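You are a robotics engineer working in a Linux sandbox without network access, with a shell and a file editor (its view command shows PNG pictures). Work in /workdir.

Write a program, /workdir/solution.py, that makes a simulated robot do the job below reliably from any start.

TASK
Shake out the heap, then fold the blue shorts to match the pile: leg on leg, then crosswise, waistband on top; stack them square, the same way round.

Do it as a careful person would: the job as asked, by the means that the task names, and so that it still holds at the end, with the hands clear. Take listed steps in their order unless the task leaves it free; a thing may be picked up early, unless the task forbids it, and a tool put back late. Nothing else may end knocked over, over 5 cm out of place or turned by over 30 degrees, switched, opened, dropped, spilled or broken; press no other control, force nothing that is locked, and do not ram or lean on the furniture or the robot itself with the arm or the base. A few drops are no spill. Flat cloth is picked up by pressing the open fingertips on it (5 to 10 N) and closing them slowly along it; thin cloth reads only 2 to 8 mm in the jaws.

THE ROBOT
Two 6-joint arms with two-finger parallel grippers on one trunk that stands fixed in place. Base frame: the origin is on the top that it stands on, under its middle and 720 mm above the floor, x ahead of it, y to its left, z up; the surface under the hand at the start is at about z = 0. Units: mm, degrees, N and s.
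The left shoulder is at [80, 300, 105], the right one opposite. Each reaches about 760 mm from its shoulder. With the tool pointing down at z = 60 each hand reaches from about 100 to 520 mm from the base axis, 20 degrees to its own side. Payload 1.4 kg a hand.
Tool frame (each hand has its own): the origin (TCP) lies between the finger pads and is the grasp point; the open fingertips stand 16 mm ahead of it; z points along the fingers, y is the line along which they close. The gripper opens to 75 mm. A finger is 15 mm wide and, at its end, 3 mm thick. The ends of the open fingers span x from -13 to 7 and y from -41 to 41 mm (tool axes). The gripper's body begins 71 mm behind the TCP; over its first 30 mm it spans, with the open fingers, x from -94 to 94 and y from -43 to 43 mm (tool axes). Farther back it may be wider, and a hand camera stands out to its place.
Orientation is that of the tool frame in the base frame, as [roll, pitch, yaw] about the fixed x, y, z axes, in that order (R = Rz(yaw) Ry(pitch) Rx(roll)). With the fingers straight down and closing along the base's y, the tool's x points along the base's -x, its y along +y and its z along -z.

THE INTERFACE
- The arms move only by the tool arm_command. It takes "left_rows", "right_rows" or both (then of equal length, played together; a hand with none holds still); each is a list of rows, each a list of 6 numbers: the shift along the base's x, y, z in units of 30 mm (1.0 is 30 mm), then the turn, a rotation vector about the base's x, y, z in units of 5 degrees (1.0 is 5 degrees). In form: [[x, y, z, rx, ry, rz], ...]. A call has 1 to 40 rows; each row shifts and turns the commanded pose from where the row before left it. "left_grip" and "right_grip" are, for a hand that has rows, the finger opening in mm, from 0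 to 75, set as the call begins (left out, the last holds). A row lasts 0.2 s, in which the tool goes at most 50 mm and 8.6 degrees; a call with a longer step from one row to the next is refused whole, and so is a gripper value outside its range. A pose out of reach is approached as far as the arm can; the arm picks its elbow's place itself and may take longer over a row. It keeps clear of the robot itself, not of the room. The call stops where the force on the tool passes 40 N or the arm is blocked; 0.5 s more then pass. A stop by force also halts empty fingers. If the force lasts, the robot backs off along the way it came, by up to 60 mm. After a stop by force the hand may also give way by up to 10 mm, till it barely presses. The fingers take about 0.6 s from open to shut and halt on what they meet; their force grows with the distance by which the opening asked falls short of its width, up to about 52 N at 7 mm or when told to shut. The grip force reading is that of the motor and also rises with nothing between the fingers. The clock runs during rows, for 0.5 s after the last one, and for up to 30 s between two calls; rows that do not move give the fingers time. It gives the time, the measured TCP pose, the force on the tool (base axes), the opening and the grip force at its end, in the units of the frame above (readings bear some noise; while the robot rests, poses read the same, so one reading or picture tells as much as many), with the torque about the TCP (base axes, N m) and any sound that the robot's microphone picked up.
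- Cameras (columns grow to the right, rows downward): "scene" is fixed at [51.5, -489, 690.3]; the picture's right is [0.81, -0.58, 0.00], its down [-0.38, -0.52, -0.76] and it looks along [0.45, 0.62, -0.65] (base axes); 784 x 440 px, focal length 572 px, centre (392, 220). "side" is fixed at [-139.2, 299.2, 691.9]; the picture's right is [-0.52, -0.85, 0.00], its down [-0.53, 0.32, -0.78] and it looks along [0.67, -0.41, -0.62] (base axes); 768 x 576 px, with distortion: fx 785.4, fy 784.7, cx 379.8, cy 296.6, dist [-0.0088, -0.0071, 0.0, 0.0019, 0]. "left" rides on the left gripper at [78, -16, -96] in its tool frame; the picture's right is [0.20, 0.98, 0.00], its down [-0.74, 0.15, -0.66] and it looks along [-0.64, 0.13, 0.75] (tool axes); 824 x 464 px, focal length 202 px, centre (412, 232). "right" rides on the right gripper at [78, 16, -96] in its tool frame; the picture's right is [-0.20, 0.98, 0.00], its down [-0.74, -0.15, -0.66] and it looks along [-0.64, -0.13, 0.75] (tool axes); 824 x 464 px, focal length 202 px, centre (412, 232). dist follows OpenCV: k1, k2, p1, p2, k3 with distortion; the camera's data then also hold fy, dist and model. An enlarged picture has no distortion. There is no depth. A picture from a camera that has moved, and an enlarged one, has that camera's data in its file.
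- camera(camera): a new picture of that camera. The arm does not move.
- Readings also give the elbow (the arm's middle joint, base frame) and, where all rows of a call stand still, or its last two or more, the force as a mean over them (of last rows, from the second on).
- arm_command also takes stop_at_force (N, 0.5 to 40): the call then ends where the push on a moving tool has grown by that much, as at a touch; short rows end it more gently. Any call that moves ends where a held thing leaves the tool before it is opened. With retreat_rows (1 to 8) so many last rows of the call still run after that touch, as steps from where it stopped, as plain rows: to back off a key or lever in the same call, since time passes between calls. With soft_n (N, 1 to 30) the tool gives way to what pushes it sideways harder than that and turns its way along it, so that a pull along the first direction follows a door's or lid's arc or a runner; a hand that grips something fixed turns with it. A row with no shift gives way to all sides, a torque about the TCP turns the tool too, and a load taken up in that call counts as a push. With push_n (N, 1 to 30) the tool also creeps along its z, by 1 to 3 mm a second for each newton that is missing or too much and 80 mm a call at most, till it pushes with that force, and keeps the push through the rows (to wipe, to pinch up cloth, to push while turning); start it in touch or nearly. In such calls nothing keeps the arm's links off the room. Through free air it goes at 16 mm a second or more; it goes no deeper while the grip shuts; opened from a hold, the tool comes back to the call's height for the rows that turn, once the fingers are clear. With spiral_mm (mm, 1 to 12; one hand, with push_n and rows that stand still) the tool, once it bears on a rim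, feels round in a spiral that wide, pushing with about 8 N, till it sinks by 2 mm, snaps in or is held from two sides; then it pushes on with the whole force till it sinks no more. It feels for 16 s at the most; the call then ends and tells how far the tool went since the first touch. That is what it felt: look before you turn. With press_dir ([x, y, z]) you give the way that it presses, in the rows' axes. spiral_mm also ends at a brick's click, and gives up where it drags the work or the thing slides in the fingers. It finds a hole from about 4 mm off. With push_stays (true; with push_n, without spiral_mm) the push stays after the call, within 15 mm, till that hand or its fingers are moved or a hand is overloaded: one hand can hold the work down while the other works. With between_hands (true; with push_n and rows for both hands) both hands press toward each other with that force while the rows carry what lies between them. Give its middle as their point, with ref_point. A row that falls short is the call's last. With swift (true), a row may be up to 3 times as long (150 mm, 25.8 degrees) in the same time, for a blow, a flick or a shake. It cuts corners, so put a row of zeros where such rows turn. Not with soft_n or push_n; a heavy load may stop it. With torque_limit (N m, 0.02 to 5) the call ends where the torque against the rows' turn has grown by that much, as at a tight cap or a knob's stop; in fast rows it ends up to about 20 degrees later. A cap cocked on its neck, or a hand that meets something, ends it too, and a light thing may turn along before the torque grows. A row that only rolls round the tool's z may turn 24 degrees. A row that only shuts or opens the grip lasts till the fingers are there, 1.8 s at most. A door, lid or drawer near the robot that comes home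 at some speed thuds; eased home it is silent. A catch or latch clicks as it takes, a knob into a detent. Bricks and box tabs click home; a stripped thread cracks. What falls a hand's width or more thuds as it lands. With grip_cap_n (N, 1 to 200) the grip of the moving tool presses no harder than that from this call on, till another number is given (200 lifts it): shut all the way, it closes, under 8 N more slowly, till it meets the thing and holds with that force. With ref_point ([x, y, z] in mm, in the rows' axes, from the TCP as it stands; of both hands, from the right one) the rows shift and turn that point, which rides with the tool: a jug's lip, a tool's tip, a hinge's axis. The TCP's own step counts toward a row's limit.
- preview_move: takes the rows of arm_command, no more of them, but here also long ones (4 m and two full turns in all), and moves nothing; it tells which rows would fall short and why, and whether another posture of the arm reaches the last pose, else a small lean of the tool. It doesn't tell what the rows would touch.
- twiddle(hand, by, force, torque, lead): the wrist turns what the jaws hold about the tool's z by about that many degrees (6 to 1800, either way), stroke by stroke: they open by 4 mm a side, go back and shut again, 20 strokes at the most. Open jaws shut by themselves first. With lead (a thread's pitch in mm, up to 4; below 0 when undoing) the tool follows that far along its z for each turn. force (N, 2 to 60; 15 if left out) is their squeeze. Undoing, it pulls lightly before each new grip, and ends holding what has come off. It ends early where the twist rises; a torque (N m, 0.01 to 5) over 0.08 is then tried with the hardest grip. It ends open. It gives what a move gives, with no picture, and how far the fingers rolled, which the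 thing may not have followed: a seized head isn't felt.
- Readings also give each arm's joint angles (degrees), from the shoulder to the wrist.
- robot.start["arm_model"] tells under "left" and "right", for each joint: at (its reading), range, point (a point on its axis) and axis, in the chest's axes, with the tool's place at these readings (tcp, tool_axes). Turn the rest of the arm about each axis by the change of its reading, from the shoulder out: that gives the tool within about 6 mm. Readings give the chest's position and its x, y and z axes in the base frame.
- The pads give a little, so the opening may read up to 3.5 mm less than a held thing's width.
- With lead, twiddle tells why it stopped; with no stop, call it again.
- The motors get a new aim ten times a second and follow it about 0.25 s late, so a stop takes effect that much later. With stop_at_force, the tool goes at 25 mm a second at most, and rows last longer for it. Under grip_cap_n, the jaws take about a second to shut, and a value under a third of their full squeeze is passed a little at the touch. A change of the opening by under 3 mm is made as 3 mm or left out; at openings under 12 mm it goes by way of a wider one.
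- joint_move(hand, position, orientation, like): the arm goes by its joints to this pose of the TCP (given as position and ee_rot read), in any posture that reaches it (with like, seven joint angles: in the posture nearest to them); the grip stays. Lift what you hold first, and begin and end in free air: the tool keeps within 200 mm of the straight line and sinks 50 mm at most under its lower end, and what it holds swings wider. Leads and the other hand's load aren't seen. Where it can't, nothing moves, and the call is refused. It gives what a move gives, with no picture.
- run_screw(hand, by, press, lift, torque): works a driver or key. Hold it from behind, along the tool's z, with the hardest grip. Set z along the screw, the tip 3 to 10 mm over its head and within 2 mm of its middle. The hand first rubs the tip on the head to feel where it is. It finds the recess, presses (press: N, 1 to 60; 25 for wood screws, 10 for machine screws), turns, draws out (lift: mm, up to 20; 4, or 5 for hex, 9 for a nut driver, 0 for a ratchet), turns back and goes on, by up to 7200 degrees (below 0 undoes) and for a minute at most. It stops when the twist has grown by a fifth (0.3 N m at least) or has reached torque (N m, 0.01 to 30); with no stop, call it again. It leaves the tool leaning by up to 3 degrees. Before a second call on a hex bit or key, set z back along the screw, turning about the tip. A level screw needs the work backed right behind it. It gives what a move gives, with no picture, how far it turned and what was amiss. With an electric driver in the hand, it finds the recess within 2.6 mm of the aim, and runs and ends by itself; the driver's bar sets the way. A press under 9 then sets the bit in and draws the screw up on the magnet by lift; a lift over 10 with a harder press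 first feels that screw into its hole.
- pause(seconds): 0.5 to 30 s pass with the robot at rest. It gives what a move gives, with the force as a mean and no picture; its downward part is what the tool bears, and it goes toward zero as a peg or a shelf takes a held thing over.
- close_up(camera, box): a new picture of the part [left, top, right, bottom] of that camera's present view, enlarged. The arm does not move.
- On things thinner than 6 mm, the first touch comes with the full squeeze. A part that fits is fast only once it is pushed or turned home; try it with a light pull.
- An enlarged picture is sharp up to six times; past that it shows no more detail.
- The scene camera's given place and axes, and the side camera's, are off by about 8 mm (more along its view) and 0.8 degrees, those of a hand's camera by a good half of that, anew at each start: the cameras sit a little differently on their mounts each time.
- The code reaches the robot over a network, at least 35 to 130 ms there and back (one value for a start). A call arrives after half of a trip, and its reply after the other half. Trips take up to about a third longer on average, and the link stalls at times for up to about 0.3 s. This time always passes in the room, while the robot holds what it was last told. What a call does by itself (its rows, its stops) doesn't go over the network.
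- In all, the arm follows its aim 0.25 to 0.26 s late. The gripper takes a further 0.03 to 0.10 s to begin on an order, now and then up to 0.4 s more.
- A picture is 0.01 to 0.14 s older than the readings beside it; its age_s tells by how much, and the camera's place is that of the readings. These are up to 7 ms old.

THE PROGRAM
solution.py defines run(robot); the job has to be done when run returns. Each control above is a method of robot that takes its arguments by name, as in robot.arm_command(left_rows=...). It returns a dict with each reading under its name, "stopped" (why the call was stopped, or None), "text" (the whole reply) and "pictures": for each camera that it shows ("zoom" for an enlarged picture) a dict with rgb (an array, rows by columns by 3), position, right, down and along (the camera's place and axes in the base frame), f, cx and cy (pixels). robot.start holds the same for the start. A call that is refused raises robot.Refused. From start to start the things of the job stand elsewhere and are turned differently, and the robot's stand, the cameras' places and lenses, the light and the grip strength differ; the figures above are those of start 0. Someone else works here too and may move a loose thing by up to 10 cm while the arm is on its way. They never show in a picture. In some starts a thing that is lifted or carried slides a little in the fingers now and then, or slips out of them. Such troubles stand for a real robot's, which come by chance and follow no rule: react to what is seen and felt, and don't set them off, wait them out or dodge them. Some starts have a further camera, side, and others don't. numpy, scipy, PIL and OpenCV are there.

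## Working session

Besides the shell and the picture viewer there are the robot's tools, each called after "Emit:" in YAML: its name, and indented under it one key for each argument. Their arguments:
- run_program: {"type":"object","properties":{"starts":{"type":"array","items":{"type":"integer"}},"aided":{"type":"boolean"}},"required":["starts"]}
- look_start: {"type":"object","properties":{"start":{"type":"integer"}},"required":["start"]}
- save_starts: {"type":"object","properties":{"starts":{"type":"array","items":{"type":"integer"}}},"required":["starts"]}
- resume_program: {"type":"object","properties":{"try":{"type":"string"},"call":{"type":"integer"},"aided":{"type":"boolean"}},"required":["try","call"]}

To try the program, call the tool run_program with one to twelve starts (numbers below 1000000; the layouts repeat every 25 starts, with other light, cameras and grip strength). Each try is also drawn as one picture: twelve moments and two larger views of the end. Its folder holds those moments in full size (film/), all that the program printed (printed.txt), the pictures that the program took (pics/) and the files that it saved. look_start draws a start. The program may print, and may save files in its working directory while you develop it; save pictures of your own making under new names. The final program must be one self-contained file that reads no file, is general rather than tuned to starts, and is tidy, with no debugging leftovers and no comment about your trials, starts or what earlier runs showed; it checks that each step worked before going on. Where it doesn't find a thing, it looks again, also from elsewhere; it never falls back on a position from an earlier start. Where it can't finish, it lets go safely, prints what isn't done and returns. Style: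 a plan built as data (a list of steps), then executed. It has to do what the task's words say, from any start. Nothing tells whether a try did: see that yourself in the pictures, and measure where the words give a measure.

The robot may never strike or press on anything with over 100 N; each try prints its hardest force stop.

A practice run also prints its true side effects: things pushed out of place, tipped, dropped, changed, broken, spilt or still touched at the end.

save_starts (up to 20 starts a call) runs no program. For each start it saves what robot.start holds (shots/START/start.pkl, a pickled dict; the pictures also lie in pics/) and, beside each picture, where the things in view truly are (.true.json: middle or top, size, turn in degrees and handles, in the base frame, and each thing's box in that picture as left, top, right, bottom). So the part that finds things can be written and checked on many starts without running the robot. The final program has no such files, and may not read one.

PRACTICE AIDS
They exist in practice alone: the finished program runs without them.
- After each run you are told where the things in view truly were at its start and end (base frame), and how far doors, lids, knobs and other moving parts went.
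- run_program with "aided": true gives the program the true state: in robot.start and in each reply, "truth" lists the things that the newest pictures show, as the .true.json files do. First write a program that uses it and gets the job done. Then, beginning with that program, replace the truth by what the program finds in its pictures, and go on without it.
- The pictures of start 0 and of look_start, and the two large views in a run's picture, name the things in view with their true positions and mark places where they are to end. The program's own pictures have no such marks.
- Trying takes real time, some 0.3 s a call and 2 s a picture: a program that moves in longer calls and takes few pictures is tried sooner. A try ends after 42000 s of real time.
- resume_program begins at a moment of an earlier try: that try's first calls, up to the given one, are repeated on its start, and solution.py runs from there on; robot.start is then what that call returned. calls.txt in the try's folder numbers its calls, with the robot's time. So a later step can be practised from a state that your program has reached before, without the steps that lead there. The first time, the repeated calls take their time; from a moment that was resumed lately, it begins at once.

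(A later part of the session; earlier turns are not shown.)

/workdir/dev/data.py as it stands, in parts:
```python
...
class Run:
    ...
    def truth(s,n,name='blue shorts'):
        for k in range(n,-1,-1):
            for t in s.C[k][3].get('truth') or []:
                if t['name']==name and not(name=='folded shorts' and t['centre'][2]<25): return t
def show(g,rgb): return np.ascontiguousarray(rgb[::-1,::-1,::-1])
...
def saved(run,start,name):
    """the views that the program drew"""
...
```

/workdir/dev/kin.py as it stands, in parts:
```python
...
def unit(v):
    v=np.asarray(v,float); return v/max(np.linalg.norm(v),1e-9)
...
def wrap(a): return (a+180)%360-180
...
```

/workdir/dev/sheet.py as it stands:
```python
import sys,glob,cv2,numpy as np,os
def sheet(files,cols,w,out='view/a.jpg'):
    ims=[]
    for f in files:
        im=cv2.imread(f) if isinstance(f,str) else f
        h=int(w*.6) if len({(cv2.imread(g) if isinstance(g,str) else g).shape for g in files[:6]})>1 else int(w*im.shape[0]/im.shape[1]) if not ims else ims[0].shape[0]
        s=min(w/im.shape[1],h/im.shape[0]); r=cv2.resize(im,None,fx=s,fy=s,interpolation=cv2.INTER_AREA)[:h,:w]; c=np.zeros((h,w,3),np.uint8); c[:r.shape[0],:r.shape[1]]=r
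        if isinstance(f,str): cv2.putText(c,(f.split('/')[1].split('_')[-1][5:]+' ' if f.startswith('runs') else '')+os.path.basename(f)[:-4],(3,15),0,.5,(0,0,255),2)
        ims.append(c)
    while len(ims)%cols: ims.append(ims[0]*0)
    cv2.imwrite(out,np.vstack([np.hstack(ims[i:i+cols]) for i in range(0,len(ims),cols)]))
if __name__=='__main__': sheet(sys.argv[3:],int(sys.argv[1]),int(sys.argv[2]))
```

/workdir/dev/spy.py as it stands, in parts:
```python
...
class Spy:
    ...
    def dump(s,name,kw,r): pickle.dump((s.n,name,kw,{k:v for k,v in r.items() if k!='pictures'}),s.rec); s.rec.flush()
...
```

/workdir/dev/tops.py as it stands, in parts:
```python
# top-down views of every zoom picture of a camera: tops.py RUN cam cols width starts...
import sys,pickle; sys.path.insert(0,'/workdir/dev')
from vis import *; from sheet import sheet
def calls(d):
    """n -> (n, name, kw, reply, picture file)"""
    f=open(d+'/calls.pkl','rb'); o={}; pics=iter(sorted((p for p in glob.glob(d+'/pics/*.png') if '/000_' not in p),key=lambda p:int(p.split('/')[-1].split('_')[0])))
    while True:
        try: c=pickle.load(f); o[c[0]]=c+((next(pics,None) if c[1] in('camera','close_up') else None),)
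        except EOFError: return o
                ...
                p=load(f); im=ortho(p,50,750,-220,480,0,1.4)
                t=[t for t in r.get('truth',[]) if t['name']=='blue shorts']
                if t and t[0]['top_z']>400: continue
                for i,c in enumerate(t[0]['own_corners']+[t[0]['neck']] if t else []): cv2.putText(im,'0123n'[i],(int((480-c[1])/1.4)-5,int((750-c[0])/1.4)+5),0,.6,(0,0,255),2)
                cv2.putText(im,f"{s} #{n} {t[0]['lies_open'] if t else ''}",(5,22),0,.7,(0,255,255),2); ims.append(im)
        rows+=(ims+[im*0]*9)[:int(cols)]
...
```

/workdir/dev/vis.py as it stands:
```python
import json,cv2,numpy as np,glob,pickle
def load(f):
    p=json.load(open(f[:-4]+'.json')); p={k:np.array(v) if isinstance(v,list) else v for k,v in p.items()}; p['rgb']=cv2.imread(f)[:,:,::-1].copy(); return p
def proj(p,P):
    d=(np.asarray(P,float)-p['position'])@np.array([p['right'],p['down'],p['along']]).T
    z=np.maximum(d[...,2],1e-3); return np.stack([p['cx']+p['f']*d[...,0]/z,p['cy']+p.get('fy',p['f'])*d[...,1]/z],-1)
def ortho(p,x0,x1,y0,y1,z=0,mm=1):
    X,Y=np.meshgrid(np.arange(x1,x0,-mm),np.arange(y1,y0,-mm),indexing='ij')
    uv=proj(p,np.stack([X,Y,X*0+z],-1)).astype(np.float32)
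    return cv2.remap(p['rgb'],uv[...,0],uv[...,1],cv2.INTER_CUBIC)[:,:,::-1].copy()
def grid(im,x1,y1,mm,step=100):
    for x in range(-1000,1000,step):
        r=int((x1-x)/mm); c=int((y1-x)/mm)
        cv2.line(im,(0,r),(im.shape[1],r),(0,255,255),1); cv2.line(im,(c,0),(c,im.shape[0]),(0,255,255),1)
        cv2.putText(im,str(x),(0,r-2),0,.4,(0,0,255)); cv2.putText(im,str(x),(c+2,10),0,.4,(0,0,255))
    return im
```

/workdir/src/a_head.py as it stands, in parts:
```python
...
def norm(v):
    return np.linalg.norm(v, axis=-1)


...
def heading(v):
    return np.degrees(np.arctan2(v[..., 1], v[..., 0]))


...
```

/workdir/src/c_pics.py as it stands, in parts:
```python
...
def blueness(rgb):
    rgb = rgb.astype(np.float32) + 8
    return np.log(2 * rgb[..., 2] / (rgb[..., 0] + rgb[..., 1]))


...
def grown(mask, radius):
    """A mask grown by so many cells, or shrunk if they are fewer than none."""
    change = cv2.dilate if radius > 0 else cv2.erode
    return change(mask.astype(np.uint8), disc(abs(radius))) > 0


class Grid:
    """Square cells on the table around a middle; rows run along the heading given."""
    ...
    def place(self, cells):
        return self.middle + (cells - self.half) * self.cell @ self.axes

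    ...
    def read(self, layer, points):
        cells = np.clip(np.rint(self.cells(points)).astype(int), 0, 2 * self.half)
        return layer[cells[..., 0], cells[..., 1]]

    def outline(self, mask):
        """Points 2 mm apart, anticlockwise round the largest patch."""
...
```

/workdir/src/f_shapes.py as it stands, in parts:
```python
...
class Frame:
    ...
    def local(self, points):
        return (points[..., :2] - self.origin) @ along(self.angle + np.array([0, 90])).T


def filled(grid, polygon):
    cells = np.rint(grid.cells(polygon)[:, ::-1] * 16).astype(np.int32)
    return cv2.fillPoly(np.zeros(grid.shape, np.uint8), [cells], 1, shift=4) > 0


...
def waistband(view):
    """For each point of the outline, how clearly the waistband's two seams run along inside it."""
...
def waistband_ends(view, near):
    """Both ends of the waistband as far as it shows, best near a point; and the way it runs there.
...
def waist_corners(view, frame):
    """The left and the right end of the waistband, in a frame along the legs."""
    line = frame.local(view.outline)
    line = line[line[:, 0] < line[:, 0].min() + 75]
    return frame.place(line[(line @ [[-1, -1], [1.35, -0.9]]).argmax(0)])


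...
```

View /workdir/view/a.jpg

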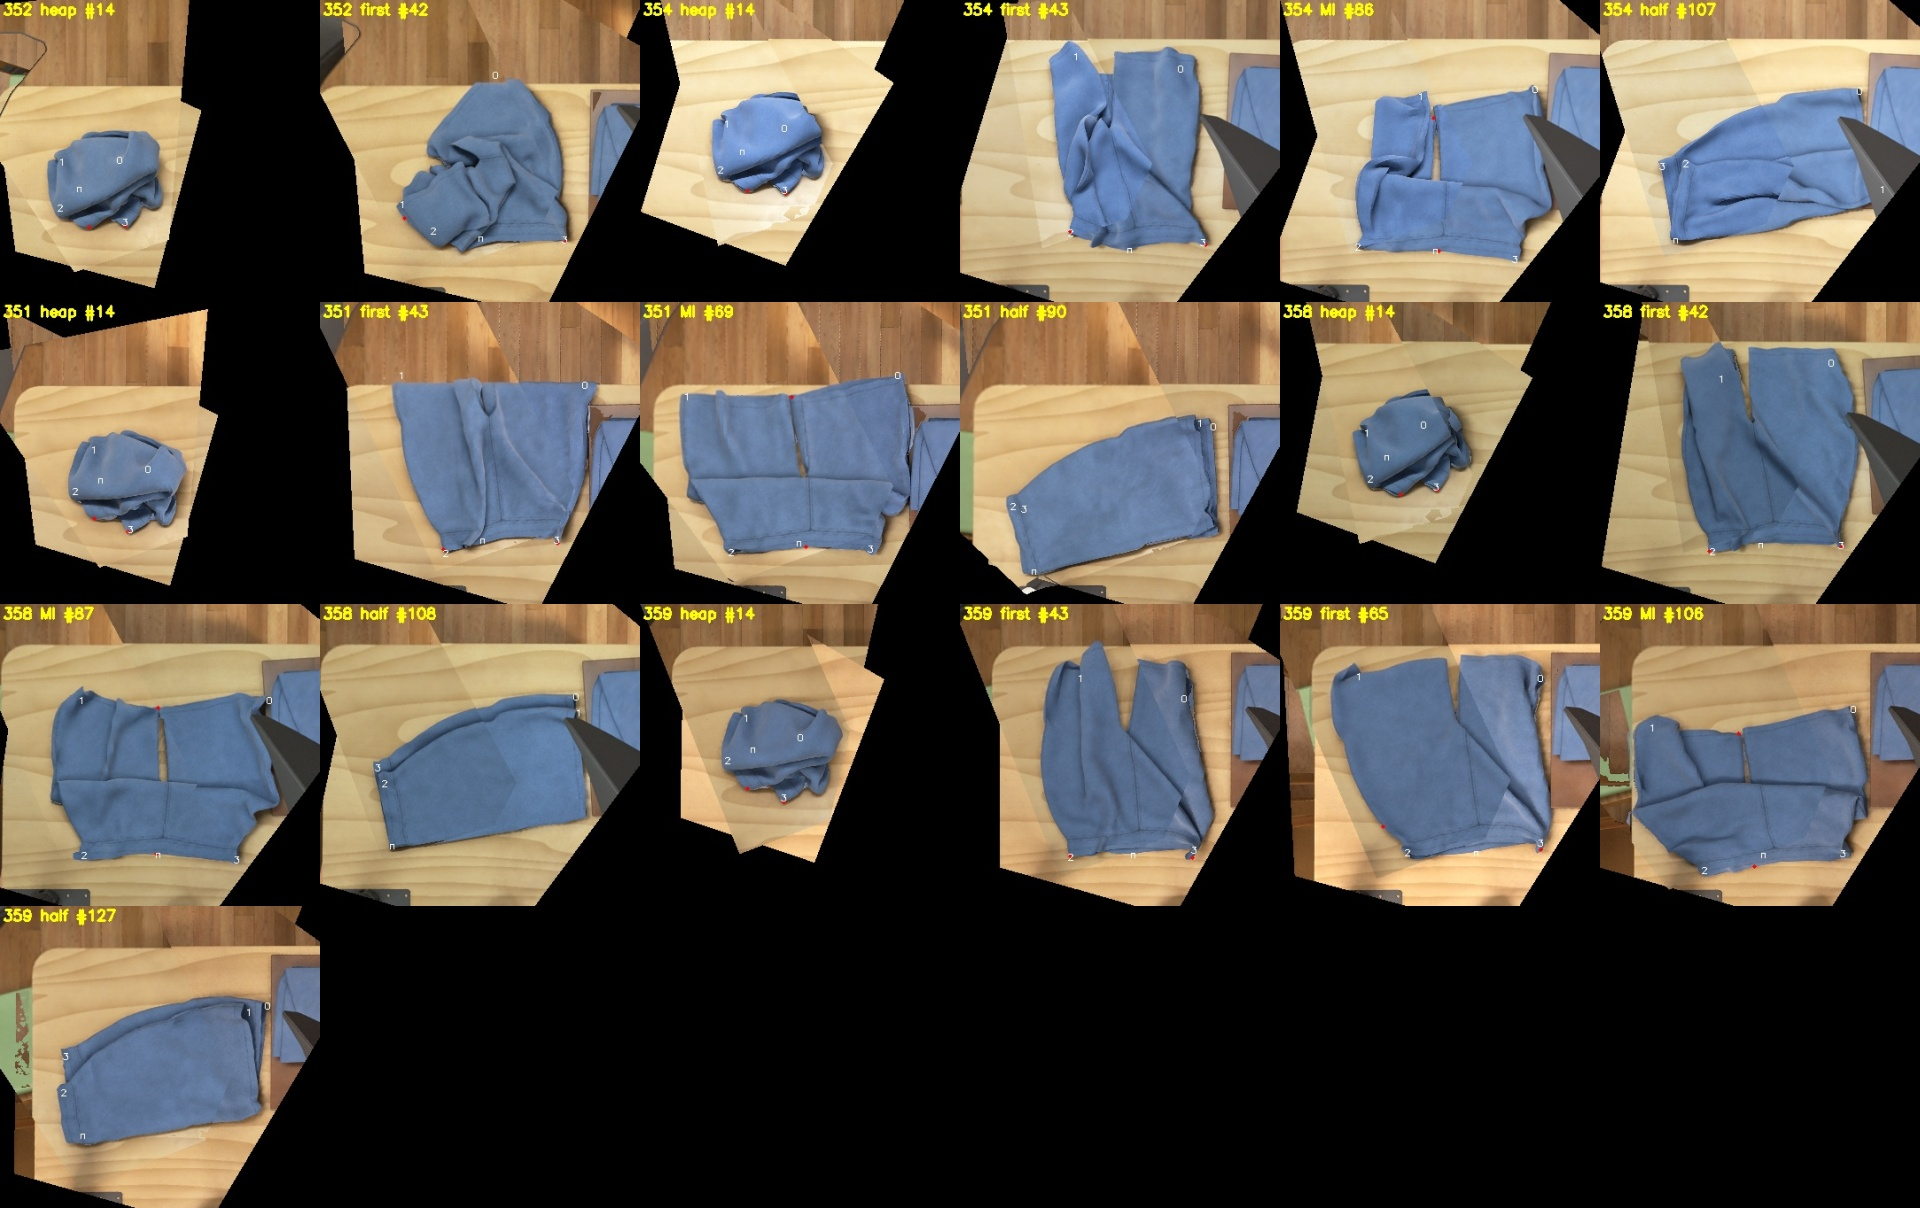

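```bash
cd /workdir && cat dev/tops.py | head -30; cat > dev/jp.py <<'E'
# views rebuilt from the drawn jpgs
import sys; sys.path.insert(0,'/workdir/dev')
from data import *
import re
class JV:
    def __init__(s,f):
        s.f=f; s.d=os.path.dirname(f); s.n,mid,half,z=pickle.load(open(f[:-3]+'pkl','rb'))[:4]; s.grid=g=Grid(mid,half,2.); s.im=cv2.imread(f); rgb=np.ascontiguousarray(s.im[::-1,::-1,::-1]); s.rgb=rgb
        C=CALLS.setdefault(s.d,None) or calls(s.d); CALLS[s.d]=C; T={}
        for k in sorted(C):
            if k>s.n: break
            for t in C[k][3].get('truth') or []:
                if not(t['name']=='folded shorts' and t['centre'][2]<25): T[t['name']]=t
        t=T['folded shorts']; s.pile=Frame(Frame(np.array(t['centre'][:2]),t['yaw']-90).place([-136,-145]),t['yaw']-90); s.open=~grown(filled(g,s.pile.place(FOLDED)),14)
        b=T['blue shorts']; s.oc=np.array(b['own_corners']+[b['neck']]); s.lo=b['lies_open']; s.top=b['top_z']
        m=(blueness(rgb)>0.13)&(rgb[...,2]>45); m=grown(grown(m,2),-2); m=grown(grown(m&s.open,-2),2); n,lab,st,_=cv2.connectedComponentsWithStats(m.astype(np.uint8)); s.cloth=lab==1+st[1:,4].argmax()
        s.points=g.points[s.cloth]; s.area=len(s.points)*4; s.outline=g.outline(s.cloth); s.desk=Frame(np.array([0,mid[1]]),0); s.name=s.d.split('/')[-1].replace('_start','/')
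CALLS={}
def files(name,runs='0[23]*'): return sorted(glob.glob(f'/workdir/runs/{runs}/v*_{name}.jpg'))
E
cat > dev/t.py <<'E'
from jp import *
rows=[]
for f in files('MI','03*')+files('MI','02[6-9]*'):
    try: v=JV(f)
    except Exception as e: continue
    k=int(os.path.basename(f)[1:3]); h=f'{v.d}/v{k+1:02d}_half.jpg'
    if not os.path.exists(h): continue
    w=JV(h); L,R=waist_corners(v,v.desk); F=Frame((L+R)/2,heading(L-R)-90); P=F.local(v.points); x1=np.percentile(P[:,0],90)
    band=P[(P[:,0]>x1-80)&(P[:,0]<x1-20)]; wl,wr=(band[:,1]>0).sum()*4/60,(band[:,1]<0).sum()*4/60
    fr,ov=fit(w,HALVED,[-78]); c=fr.local(w.oc)
    rows.append((min(wl,wr),v.name,round(wl),round(wr),round(v.area/1000),round(norm(L-R)),int(norm(v.oc[2]-v.oc[3])),round(F.angle),'|',round(ov,3),(c[1]-c[0]).round(),(c[2]-c[3]).round(),round(w.area/1000)))
    CALLS.clear()
for r in sorted(rows,key=lambda r:r[0]): print(*r[1:])
E
cd dev && python3 t.py | sed 's/\. / /g; s/\.\]/]/g; s/  */ /g'
```

```text
# top-down views of every zoom picture of a camera: tops.py RUN cam cols width starts...
import sys,pickle; sys.path.insert(0,'/workdir/dev')
from vis import *; from sheet import sheet
def calls(d):
    """n -> (n, name, kw, reply, picture file)"""
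    f=open(d+'/calls.pkl','rb'); o={}; pics=iter(sorted((p for p in glob.glob(d+'/pics/*.png') if '/000_' not in p),key=lambda p:int(p.split('/')[-1].split('_')[0])))
    while True:
        try: c=pickle.load(f); o[c[0]]=c+((next(pics,None) if c[1] in('camera','close_up') else None),)
        except EOFError: return o
def files(run,*specs): return [calls(f'/workdir/runs/{run}_start{s.split(":")[0]}')[int(n)][4] for s in specs for n in s.split(':')[1].split(',')]
if __name__=='__main__':
    run,cam,cols,w=sys.argv[1:5]; rows=[]
    if cam=='raw': sheet([f[9:] for f in files(run,*sys.argv[5:])],int(cols),int(w)); sys.exit()
    for s in sys.argv[5:]:
        d=f'runs/{run}_start{s}'; C=calls(d); ims=[]
        for n,name,kw,r,f in C.values():
            if name=='close_up' and kw['camera']==cam and n>19:
                p=load(f); im=ortho(p,50,750,-220,480,0,1.4)
                t=[t for t in r.get('truth',[]) if t['name']=='blue shorts']
                if t and t[0]['top_z']>400: continue
                for i,c in enumerate(t[0]['own_corners']+[t[0]['neck']] if t else []): cv2.putText(im,'0123n'[i],(int((480-c[1])/1.4)-5,int((750-c[0])/1.4)+5),0,.6,(0,0,255),2)
                cv2.putText(im,f"{s} #{n} {t[0]['lies_open'] if t else ''}",(5,22),0,.7,(0,255,255),2); ims.append(im)
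        rows+=(ims+[im*0]*9)[:int(cols)]
    sheet(rows,int(cols),int(w))
027/205 158 300 135 335 339 -6 | 0.924 [-27 1] [-63 1] 115
036/354 165 200 135 362 356 -5 | 0.891 [ 14 -228] [55 -3] 114
035/304 252 168 144 351 350 -7 | 0.874 [ 6 47] [-8 -3] 108
034/295 169 252 128 354 348 -2 | 0.907 [-14 -2] [-7 3] 113
035/316 259 174 128 355 349 -8 | 0.881 [-43 60] [-139 78] 120
034/292 175 259 130 344 335 0 | 0.941 [-10 0] [-44 33] 111
027/217 177 238 128 360 351 -2 | 0.924 [-27 12] [ -5 -28] 113
030/250 186 250 146 368 366 5 | 0.924 [-5 -4] [ -2 -22] 118
027/201 187 231 157 341 344 -3 | 0.931 [-19 -2] [-36 39] 117
027/224 197 244 131 357 357 0 | 0.911 [-17 -1] [-120 48] 111
035/346 201 249 152 350 343 -1 | 0.936 [94 13] [-76 41] 111
034/290 204 237 146 356 350 -2 | 0.922 [ -5 -16] [-16 -2] 116
030/254 253 205 161 347 335 -2 | 0.799 [-223 -75] [-53 -27] 124
034/282 267 208 167 352 347 -1 | 0.899 [-22 -9] [-116 31] 116
030/251 214 262 163 345 334 -1 | 0.912 [-36 15] [-24 -19] 115
027/208 215 233 151 353 336 -4 | 0.926 [-17 35] [-18 -24] 115
027/219 215 238 95 451 78 -6 | 0.673 [-461 115] [-105 -41] 104
030/259 266 216 164 346 355 -3 | 0.92 [-19 -10] [ -7 -15] 117
034/289 244 216 169 347 344 -2 | 0.924 [-2 22] [15 7] 115
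035/301 217 239 158 344 330 -1 | 0.924 [-16 -9] [ -7 -10] 117
030/255 234 219 137 354 355 -7 | 0.925 [-10 9] [-88 60] 114
036/358 238 220 157 367 344 -1 | 0.879 [ -0 -35] [ 11 -36] 122
030/256 283 223 156 349 355 -5 | 0.919 [ 3 48] [-60 42] 111
027/209 266 227 158 352 318 -3 | 0.924 [21 21] [-3 -6] 113
027/221 264 228 157 325 340 -1 | 0.926 [85 -5] [-70 29] 107
027/215 240 228 165 355 345 -3 | 0.928 [-29 -12] [-15 -4] 119
030/257 235 228 147 360 344 -1 | 0.915 [-29 1] [-96 21] 112
035/321 234 229 153 344 344 -3 | 0.942 [-23 18] [ 3 -30] 115
034/298 230 245 167 353 345 1 | 0.934 [-9 14] [ 9 -13] 115
027/241 288 230 157 362 349 -2 | 0.911 [-29 4] [-86 33] 114
034/287 251 231 146 354 346 -1 | 0.945 [13 17] [-12 -4] 114
030/260 260 231 167 360 345 -2 | 0.932 [ -6 -20] [-43 8] 112
036/357 269 231 165 355 337 -1 | 0.924 [-22 0] [-106 28] 116
030/258 235 232 160 359 343 -1 | 0.928 [-21 0] [-15 -39] 116
036/361 234 251 143 355 345 -2 | 0.901 [ -3 -39] [-62 39] 115
034/283 240 234 154 364 351 -2 | 0.899 [ -5 -12] [ -5 -43] 118
035/306 270 235 158 356 346 -1 | 0.921 [ 6 52] [6 8] 111
036/359 284 235 155 423 315 -4 | 0.882 [-44 -9] [-17 -79] 119
036/360 258 235 162 344 325 -3 | 0.908 [-4 18] [ 18 -12] 114
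034/276 259 236 144 349 325 1 | 0.928 [-33 21] [-36 -13] 115
034/296 250 237 162 355 339 -6 | 0.938 [-8 7] [ 5 -34] 113
035/300 264 237 160 355 348 -1 | 0.919 [-8 33] [-6 -3] 116
027/227 252 238 162 339 347 -4 | 0.927 [-31 4] [-91 30] 114
036/350 273 239 163 355 342 -1 | 0.917 [ 6 -21] [16 -4] 117
034/294 275 239 174 350 345 -2 | 0.907 [-22 -15] [-89 39] 119
030/252 243 240 155 345 337 4 | 0.928 [-36 51] [-15 13] 111
035/318 242 250 165 352 348 0 | 0.916 [-14 -19] [-104 46] 115
030/253 243 243 142 358 342 -2 | 0.925 [-21 1] [-67 26] 113
035/303 261 244 149 349 331 0 | 0.925 [-17 -5] [ 10 -19] 116
030/261 260 247 145 351 347 -1 | 0.908 [-8 -0] [ 2 -12] 112
036/351 275 248 169 337 315 -1 | 0.926 [-26 16] [-22 12] 115
035/302 251 261 183 344 335 1 | 0.915 [-6 -8] [-54 31] 112
036/355 259 253 145 338 326 -1 | 0.907 [-7 -2] [-37 35] 113
```

```bash
cd /workdir/dev && cat > t.py <<'E'
from jp import *
out=[]
for f in files('first','03*')+files('first','02[5-9]*'):
    try: v=JV(f)
    except Exception as e: continue
    if not os.path.exists(v.d+'/log.txt'): continue
    k=int(os.path.basename(f)[1:3]); L=open(v.d+'/log.txt').read().split('\n'); i=[j for j,l in enumerate(L) if l.startswith(f'#{v.n} ')][0]
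    sp=[l for l in L[:i] if l.startswith(('span','TROUBLE'))]; nx=[l for l in L[i:] if l.startswith('span')][:1]
    if not sp or (sp[-1].startswith('TROUBLE') and 'only a part' not in sp[-1]): continue
    out.append(dict(name=v.name,k=k,outline=v.outline,oc=v.oc,area=v.area,taut=int([l for l in sp if l.startswith('span')][-1].split()[-1]),next=nx,y=v.desk.origin[1],f=f,tries=[l.split('(')[1].split(',')[2] for l in L[:i] if l.startswith('TRY')][:1])); CALLS.clear()
pickle.dump(out,open('/tmp/first.pkl','wb'))
for o in out:
    v=type('V',(),dict(outline=o['outline'])); L,R=waist_corners(v,Frame(np.zeros(2),0))
    eL,eR=L-o['oc'][2,:2],R-o['oc'][3,:2]
    print(o['name'],o['k'],round(o['area']/1000),o['taut'],round(norm(L-R)),round(L[0]-R[0]),*o['tries'],'|',int(norm(eL)),int(norm(eR)),*[n[5:] for n in o['next']],'!!' if max(norm(eL),norm(eR))>40 else '')
E
python3 t.py | column -c 200
```

```text
bash: column: command not found
Exception ignored on flushing sys.stdout:
BrokenPipeError: [Errno 32] Broken pipe
```

```bash
cd /workdir/dev && python3 t.py | sed 's/  */ /g' | paste - - - 
```

```text
030/250 1 131 243 278 10 5.3 | 3 3 421 376 	030/251 1 135 247 272 5 4.7 | 9 8 369 327 	030/252 1 138 259 280 15 6.5 | 16 11 383 340 
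030/253 1 149 250 294 -10 6.0 | 9 6 355 334 	030/254 1 169 239 300 -34 4.7 | 9 6 388 340 	030/255 1 142 255 284 -9 4.8 | 6 7 385 350 
030/256 1 137 239 296 -4 4.8 | 9 0 395 358 	030/257 1 137 253 297 -12 4.9 | 8 6 402 348 	030/258 1 168 249 337 52 7.6 | 96 7 381 354 !!
030/259 1 138 244 283 30 4.8 | 11 13 381 340 	030/260 1 166 251 291 -28 4.5 | 13 6 387 341 	030/261 1 144 257 280 -5 4.7 | 8 5 380 348 
034/276 1 61 197 191 -10 4.7 | 69 6 367 332 !!	034/276 5 160 332 315 4 4.7 | 9 22 393 343 	034/282 1 118 251 289 -7 7.8 | 8 2 396 355 
034/283 1 158 247 293 -12 6.1 | 10 1 392 346 	034/287 1 144 254 284 7 4.7 | 5 6 393 350 	034/289 1 124 246 286 -3 4.9 | 11 2 390 352 
034/290 1 117 248 283 3 6.2 | 7 6 396 359 	034/292 1 141 249 277 -9 6.6 | 10 9 382 346 	034/294 1 131 240 321 5 4.8 | 9 6 370 344 
034/295 1 152 241 284 -26 4.8 | 11 8 383 345 	034/296 1 113 249 303 -40 8.1 | 11 7 398 349 	034/298 1 139 240 279 -11 4.8 | 11 3 377 347 
035/300 1 139 249 295 3 7.2 | 11 1 395 349 	035/301 1 128 236 274 1 4.8 | 4 15 375 329 	035/302 1 146 255 316 6 8.7 | 61 3 381 354 !!
035/303 1 144 246 285 -20 7.8 | 13 1 385 339 	035/304 1 143 243 288 19 6.2 | 11 1 395 348 	035/306 1 141 245 283 4 4.8 | 10 2 390 348 
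035/316 1 131 247 281 -11 4.8 | 5 6 388 348 	035/318 1 128 245 285 -13 4.8 | 12 6 389 348 	035/321 1 115 242 297 -44 5.2 | 12 2 393 346 
035/338 1 79 257 283 25 8.1 | 12 9 544 534 	035/346 1 103 241 298 -17 6.2 | 8 0 406 359 	036/350 1 132 245 285 9 4.8 | 9 6 382 345 
036/351 1 138 231 265 -18 4.8 | 18 11 354 317 	036/352 1 102 253 354 40 6.9 | 60 3 586 581 !!	036/354 1 131 244 295 22 6.1 | 7 3 403 350 
036/355 1 148 249 282 -31 8.8 | 10 8 377 340 	036/357 1 126 248 289 -5 7.0 | 9 4 391 349 	036/358 1 156 251 293 -11 7.8 | 9 4 395 349 
036/359 1 140 239 279 5 4.4 | 11 9 324 301 	036/359 2 179 301 352 38 4.4 | 71 6 408 380 !!	036/360 1 155 246 279 -7 5.0 | 14 6 376 334 
036/361 1 159 245 280 -18 4.8 | 9 5 378 343 	027/201 1 61 178 183 -18 4.7 | 69 13 252 228 !!	027/201 2 136 228 315 -27 4.7 | 6 16 370 339 
027/205 1 135 249 283 -24 8.0 | 12 4 379 339 	027/208 1 151 247 291 -15 5.4 | 11 4 392 347 	027/209 1 167 249 292 27 4.6 | 12 16 345 325 
027/212 1 141 259 292 -12 5.7 | 5 7 401 360 	027/215 1 135 242 291 12 5.8 | 10 4 394 355 	027/217 1 151 249 272 -10 5.0 | 11 6 373 343 
027/219 1 112 238 296 12 5.5 | 9 10 200 151 	027/219 3 104 151 333 52 5.5 | 233 160 397 366 !!	027/219 6 104 303 338 -6 5.5 | 206 305 !!
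027/219 7 104 303 338 -6 5.5 | 206 305 !!	027/221 1 110 255 287 -20 7.5 | 7 9 393 356 	027/224 1 141 244 294 19 4.8 | 8 2 400 349 
027/227 1 134 259 290 -5 7.0 | 6 11 387 359 	027/241 1 156 250 278 -27 4.4 | 13 4 367 340 	
```

```bash
cd /workdir/dev && cat > t2.py <<'E'
from jp import *
out=[o for o in pickle.load(open('/tmp/first.pkl','rb')) if o['name'][-3:] not in('219','338','352') and o['area']>70000]
def turn(line,k=11):
    before,after=(unit(np.roll(line,j,0)-line) for j in(k,-k)); return 180-(heading(before)-heading(after))%360
for w in(.6,.8,1.0,1.2,1.35):
  for c in(0,.15,.3,.5):
    E=[]
    for o in out:
        line=o['outline']; t=turn(line); ok=line[:,0]<line[:,0].min()+75; i=np.where(ok,line@[-1,w]+c*np.clip(t,0,100),-1e9).argmax(); E.append(norm(line[i]-o['oc'][2,:2]))
    E=np.array(E); print(w,c,E.mean().round(1),[(out[i]['name'][-3:],int(E[i])) for i in np.argsort(-E)[:5]])
E
python3 t2.py; python3 - <<'E'
from jp import *
from sheet import sheet
out=[o for o in pickle.load(open('/tmp/first.pkl','rb')) if (o['name'][-3:] in('258','302','338','352','359','351','209'))]
os.chdir('/workdir'); sheet([cv2.imread(o['f']) for o in out],4,400)
E
```

```text
0.6 0 13.1 [('252', 76), ('304', 63), ('354', 57), ('201', 55), ('290', 28)]
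0.6 0.15 12.6 [('252', 84), ('304', 65), ('201', 59), ('354', 59), ('359', 18)]
0.6 0.3 11.6 [('252', 84), ('304', 65), ('354', 59), ('359', 20), ('259', 11)]
0.6 0.5 11.8 [('252', 84), ('304', 65), ('354', 59), ('359', 20), ('259', 11)]
0.8 0 10.2 [('304', 63), ('252', 45), ('359', 14), ('259', 13), ('351', 11)]
0.8 0.15 9.8 [('304', 65), ('252', 18), ('359', 16), ('259', 13), ('351', 11)]
0.8 0.3 10.6 [('304', 65), ('354', 59), ('359', 16), ('252', 16), ('351', 11)]
0.8 0.5 10.7 [('304', 65), ('354', 59), ('359', 18), ('252', 16), ('351', 11)]
1.0 0 9.5 [('252', 18), ('351', 14), ('260', 13), ('241', 13), ('259', 13)]
1.0 0.15 8.8 [('252', 16), ('351', 13), ('241', 13), ('303', 11), ('208', 11)]
1.0 0.3 8.7 [('252', 16), ('351', 13), ('303', 11), ('208', 11), ('260', 11)]
1.0 0.5 9.8 [('304', 65), ('252', 16), ('351', 13), ('205', 12), ('303', 11)]
1.2 0 9.9 [('252', 18), ('258', 17), ('351', 16), ('260', 13), ('241', 13)]
1.2 0.15 9.3 [('351', 16), ('252', 16), ('260', 13), ('241', 13), ('205', 12)]
1.2 0.3 9.1 [('351', 16), ('252', 16), ('241', 13), ('205', 12), ('303', 11)]
1.2 0.5 8.9 [('351', 14), ('252', 14), ('205', 12), ('303', 11), ('208', 11)]
1.35 0 13.6 [('258', 96), ('359', 71), ('302', 61), ('351', 18), ('252', 16)]
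1.35 0.15 9.8 [('351', 16), ('252', 16), ('258', 15), ('260', 13), ('241', 13)]
1.35 0.3 9.2 [('351', 16), ('252', 16), ('241', 13), ('205', 12), ('303', 11)]
1.35 0.5 8.9 [('351', 16), ('252', 14), ('205', 12), ('215', 11), ('303', 11)]
```

View /workdir/view/a.jpg

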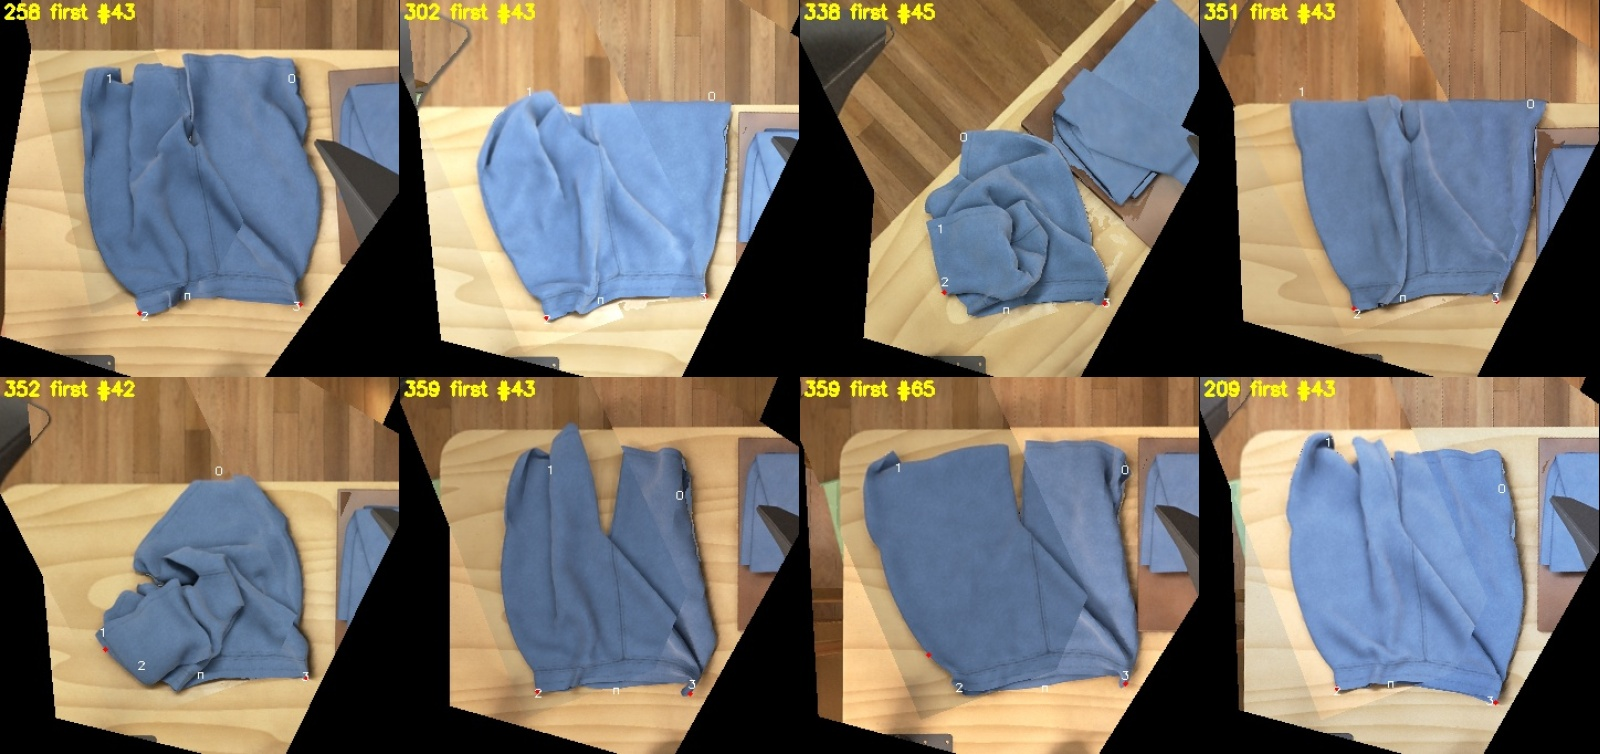

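```bash
cd /workdir/dev && cat > t2.py <<'E'
from jp import *
from multiprocessing import Pool
def one(d):
    run,st=d.split('/')[-1].split('_start'); out=[]
    for v in saved(run,int(st),'first')[:2]:
        t=v.R.truth(v.n); oc=np.array(t['own_corners']+[t['neck']])[:,:2]
        L,R=waist_corners(v,Frame(np.zeros(2),0)); w=waistband(v); line=v.outline; i,j=norm(line-L).argmin(),norm(line-R).argmin(); idx=(i+np.arange(-12,(j-i)%len(line)+12,3))%len(line)
        s=''.join('#' if x>.04 else '+' if x>.025 else '.' if x>.012 else ' ' for x in w[idx])
        try: e=waistband_ends(v,R); e=[(int(norm(p-oc[k])),round(wrap(a))) for (p,a),k in zip(e,(2,3))]+[int(norm(e[0][0]-e[1][0]))]
        except Trouble as x: e=x
        out.append(f"{st} {round(v.area/1000):4d} {s[:4]}|{s[4:-4]}|{s[-4:]}".ljust(85)+f' {e}')
    return out
for o in Pool(4).map(one,sorted(glob.glob('/workdir/runs/03[56]_*'))):
    for l in o: print(l)
E
time python3 t2.py
```

```text
300  138     |   #########+...           ++####++++++++++++++..   |                   [(114, -95), (8, -90), 184]
301  131     |    .#######+............++++#######++++.........|                      [(95, -87), (7, -90), 168]
302  146     |   .#########...   ++####+++++++++++++++++++#####.|                     [(2, -75), (4, -87), 286]
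303  142     |...+##############+++###+++++++++++++++###...     |                     [(3, -75), (7, -87), 275]
304  145 ....|...#######+++++++####++++.     .+++######++++#####+...  |               [(3, -122), (7, -90), 303]
306  144 ....|.......#######++++++####+++#########+++++++###+.   |                    [(2, -88), (7, -96), 291]
313   59     |                     ......|.+++                                        [(6, -45), (12, -87), 179]
313   59     |                     ......|.+++                                        [(6, -45), (12, -87), 179]
316  132 ....|...+##+##++++..++++++++.....###################+..|                     [(4, -99), (4, -90), 290]
318  132 ....|..+##########++########++++########+++++###+++++  |                     [(5, -88), (3, -88), 290]
321  117     |   ..++++################++####################++  |                    [(1, -77), (5, -79), 298]
338   80     |       ......++####....      . ...++++#############++ |                 [(139, -87), (1, -103), 157]
346  103 ....|...################################################+   |                [(2, -113), (6, -80), 310]
350  134     |...##########+++.+++++.   .+++######+++####++...  |                     [(5, -104), (3, -93), 292]
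351  141    .|...+#################++++################++.  |                         [(7, -79), (9, -85), 258]
352  105     |                       ..+++.##########++++++#######++++....+#####+ |     [(36, -79), (23, -93), 254]
354  130 ... | ..#####+        ...          +++++++++++++++#######+.   |              [(119, -80), (10, -85), 194]
355  150 ... |  .#######++++++++++++#++++++++#++++..+++++++..  |                      [(1, -76), (9, -90), 285]
357  126     |...##########++.....++++.....+++++#########+++####++ |                  [(111, -93), (8, -87), 185]
358  158     |    .+####+++++++...      ..++################++.    |                  [(110, -90), (6, -92), 182]
359  143 ....|...+#############++++########+++++##++++.             |                 [(2, -87), (8, -87), 270]
359  181     |               ...++################################++++###.          |     [(15, -83), (10, -80), 283]
360  156 ....|....+#######...........   .++##################. |                      [(110, -93), (6, -96), 173]
361  160     | .+########+++.....    .+++++##############++++  |                      [(100, -93), (3, -90), 185]
363   45     |                          ...  |                                        [(256, 137), (233, -176), 148]
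363   45     |                          ...  |                                        [(256, 137), (233, -176), 148]
388   46     |                                |                                       [(246, 79), (247, 148), 189]
388   46     |                                |                                       [(246, 79), (247, 148), 189]
real	0m37.354s
user	1m7.753s
sys	0m3.796s
```

```bash
cd /workdir && python3 - <<'E'
import sys; sys.path.insert(0,'dev')
from sheet import *
import glob
fs=[]
for n in '027/205 036/354 035/304 034/295 035/316 034/292 027/217 030/250 027/201 027/224 030/254 036/358'.split():
    r,s=n.split('/'); fs.append(sorted(glob.glob(f'runs/{r}_start{s}/v*_MI.jpg'))[0])
sheet([cv2.imread(f) for f in fs],6,300)
E
```

```text
(no output)
```

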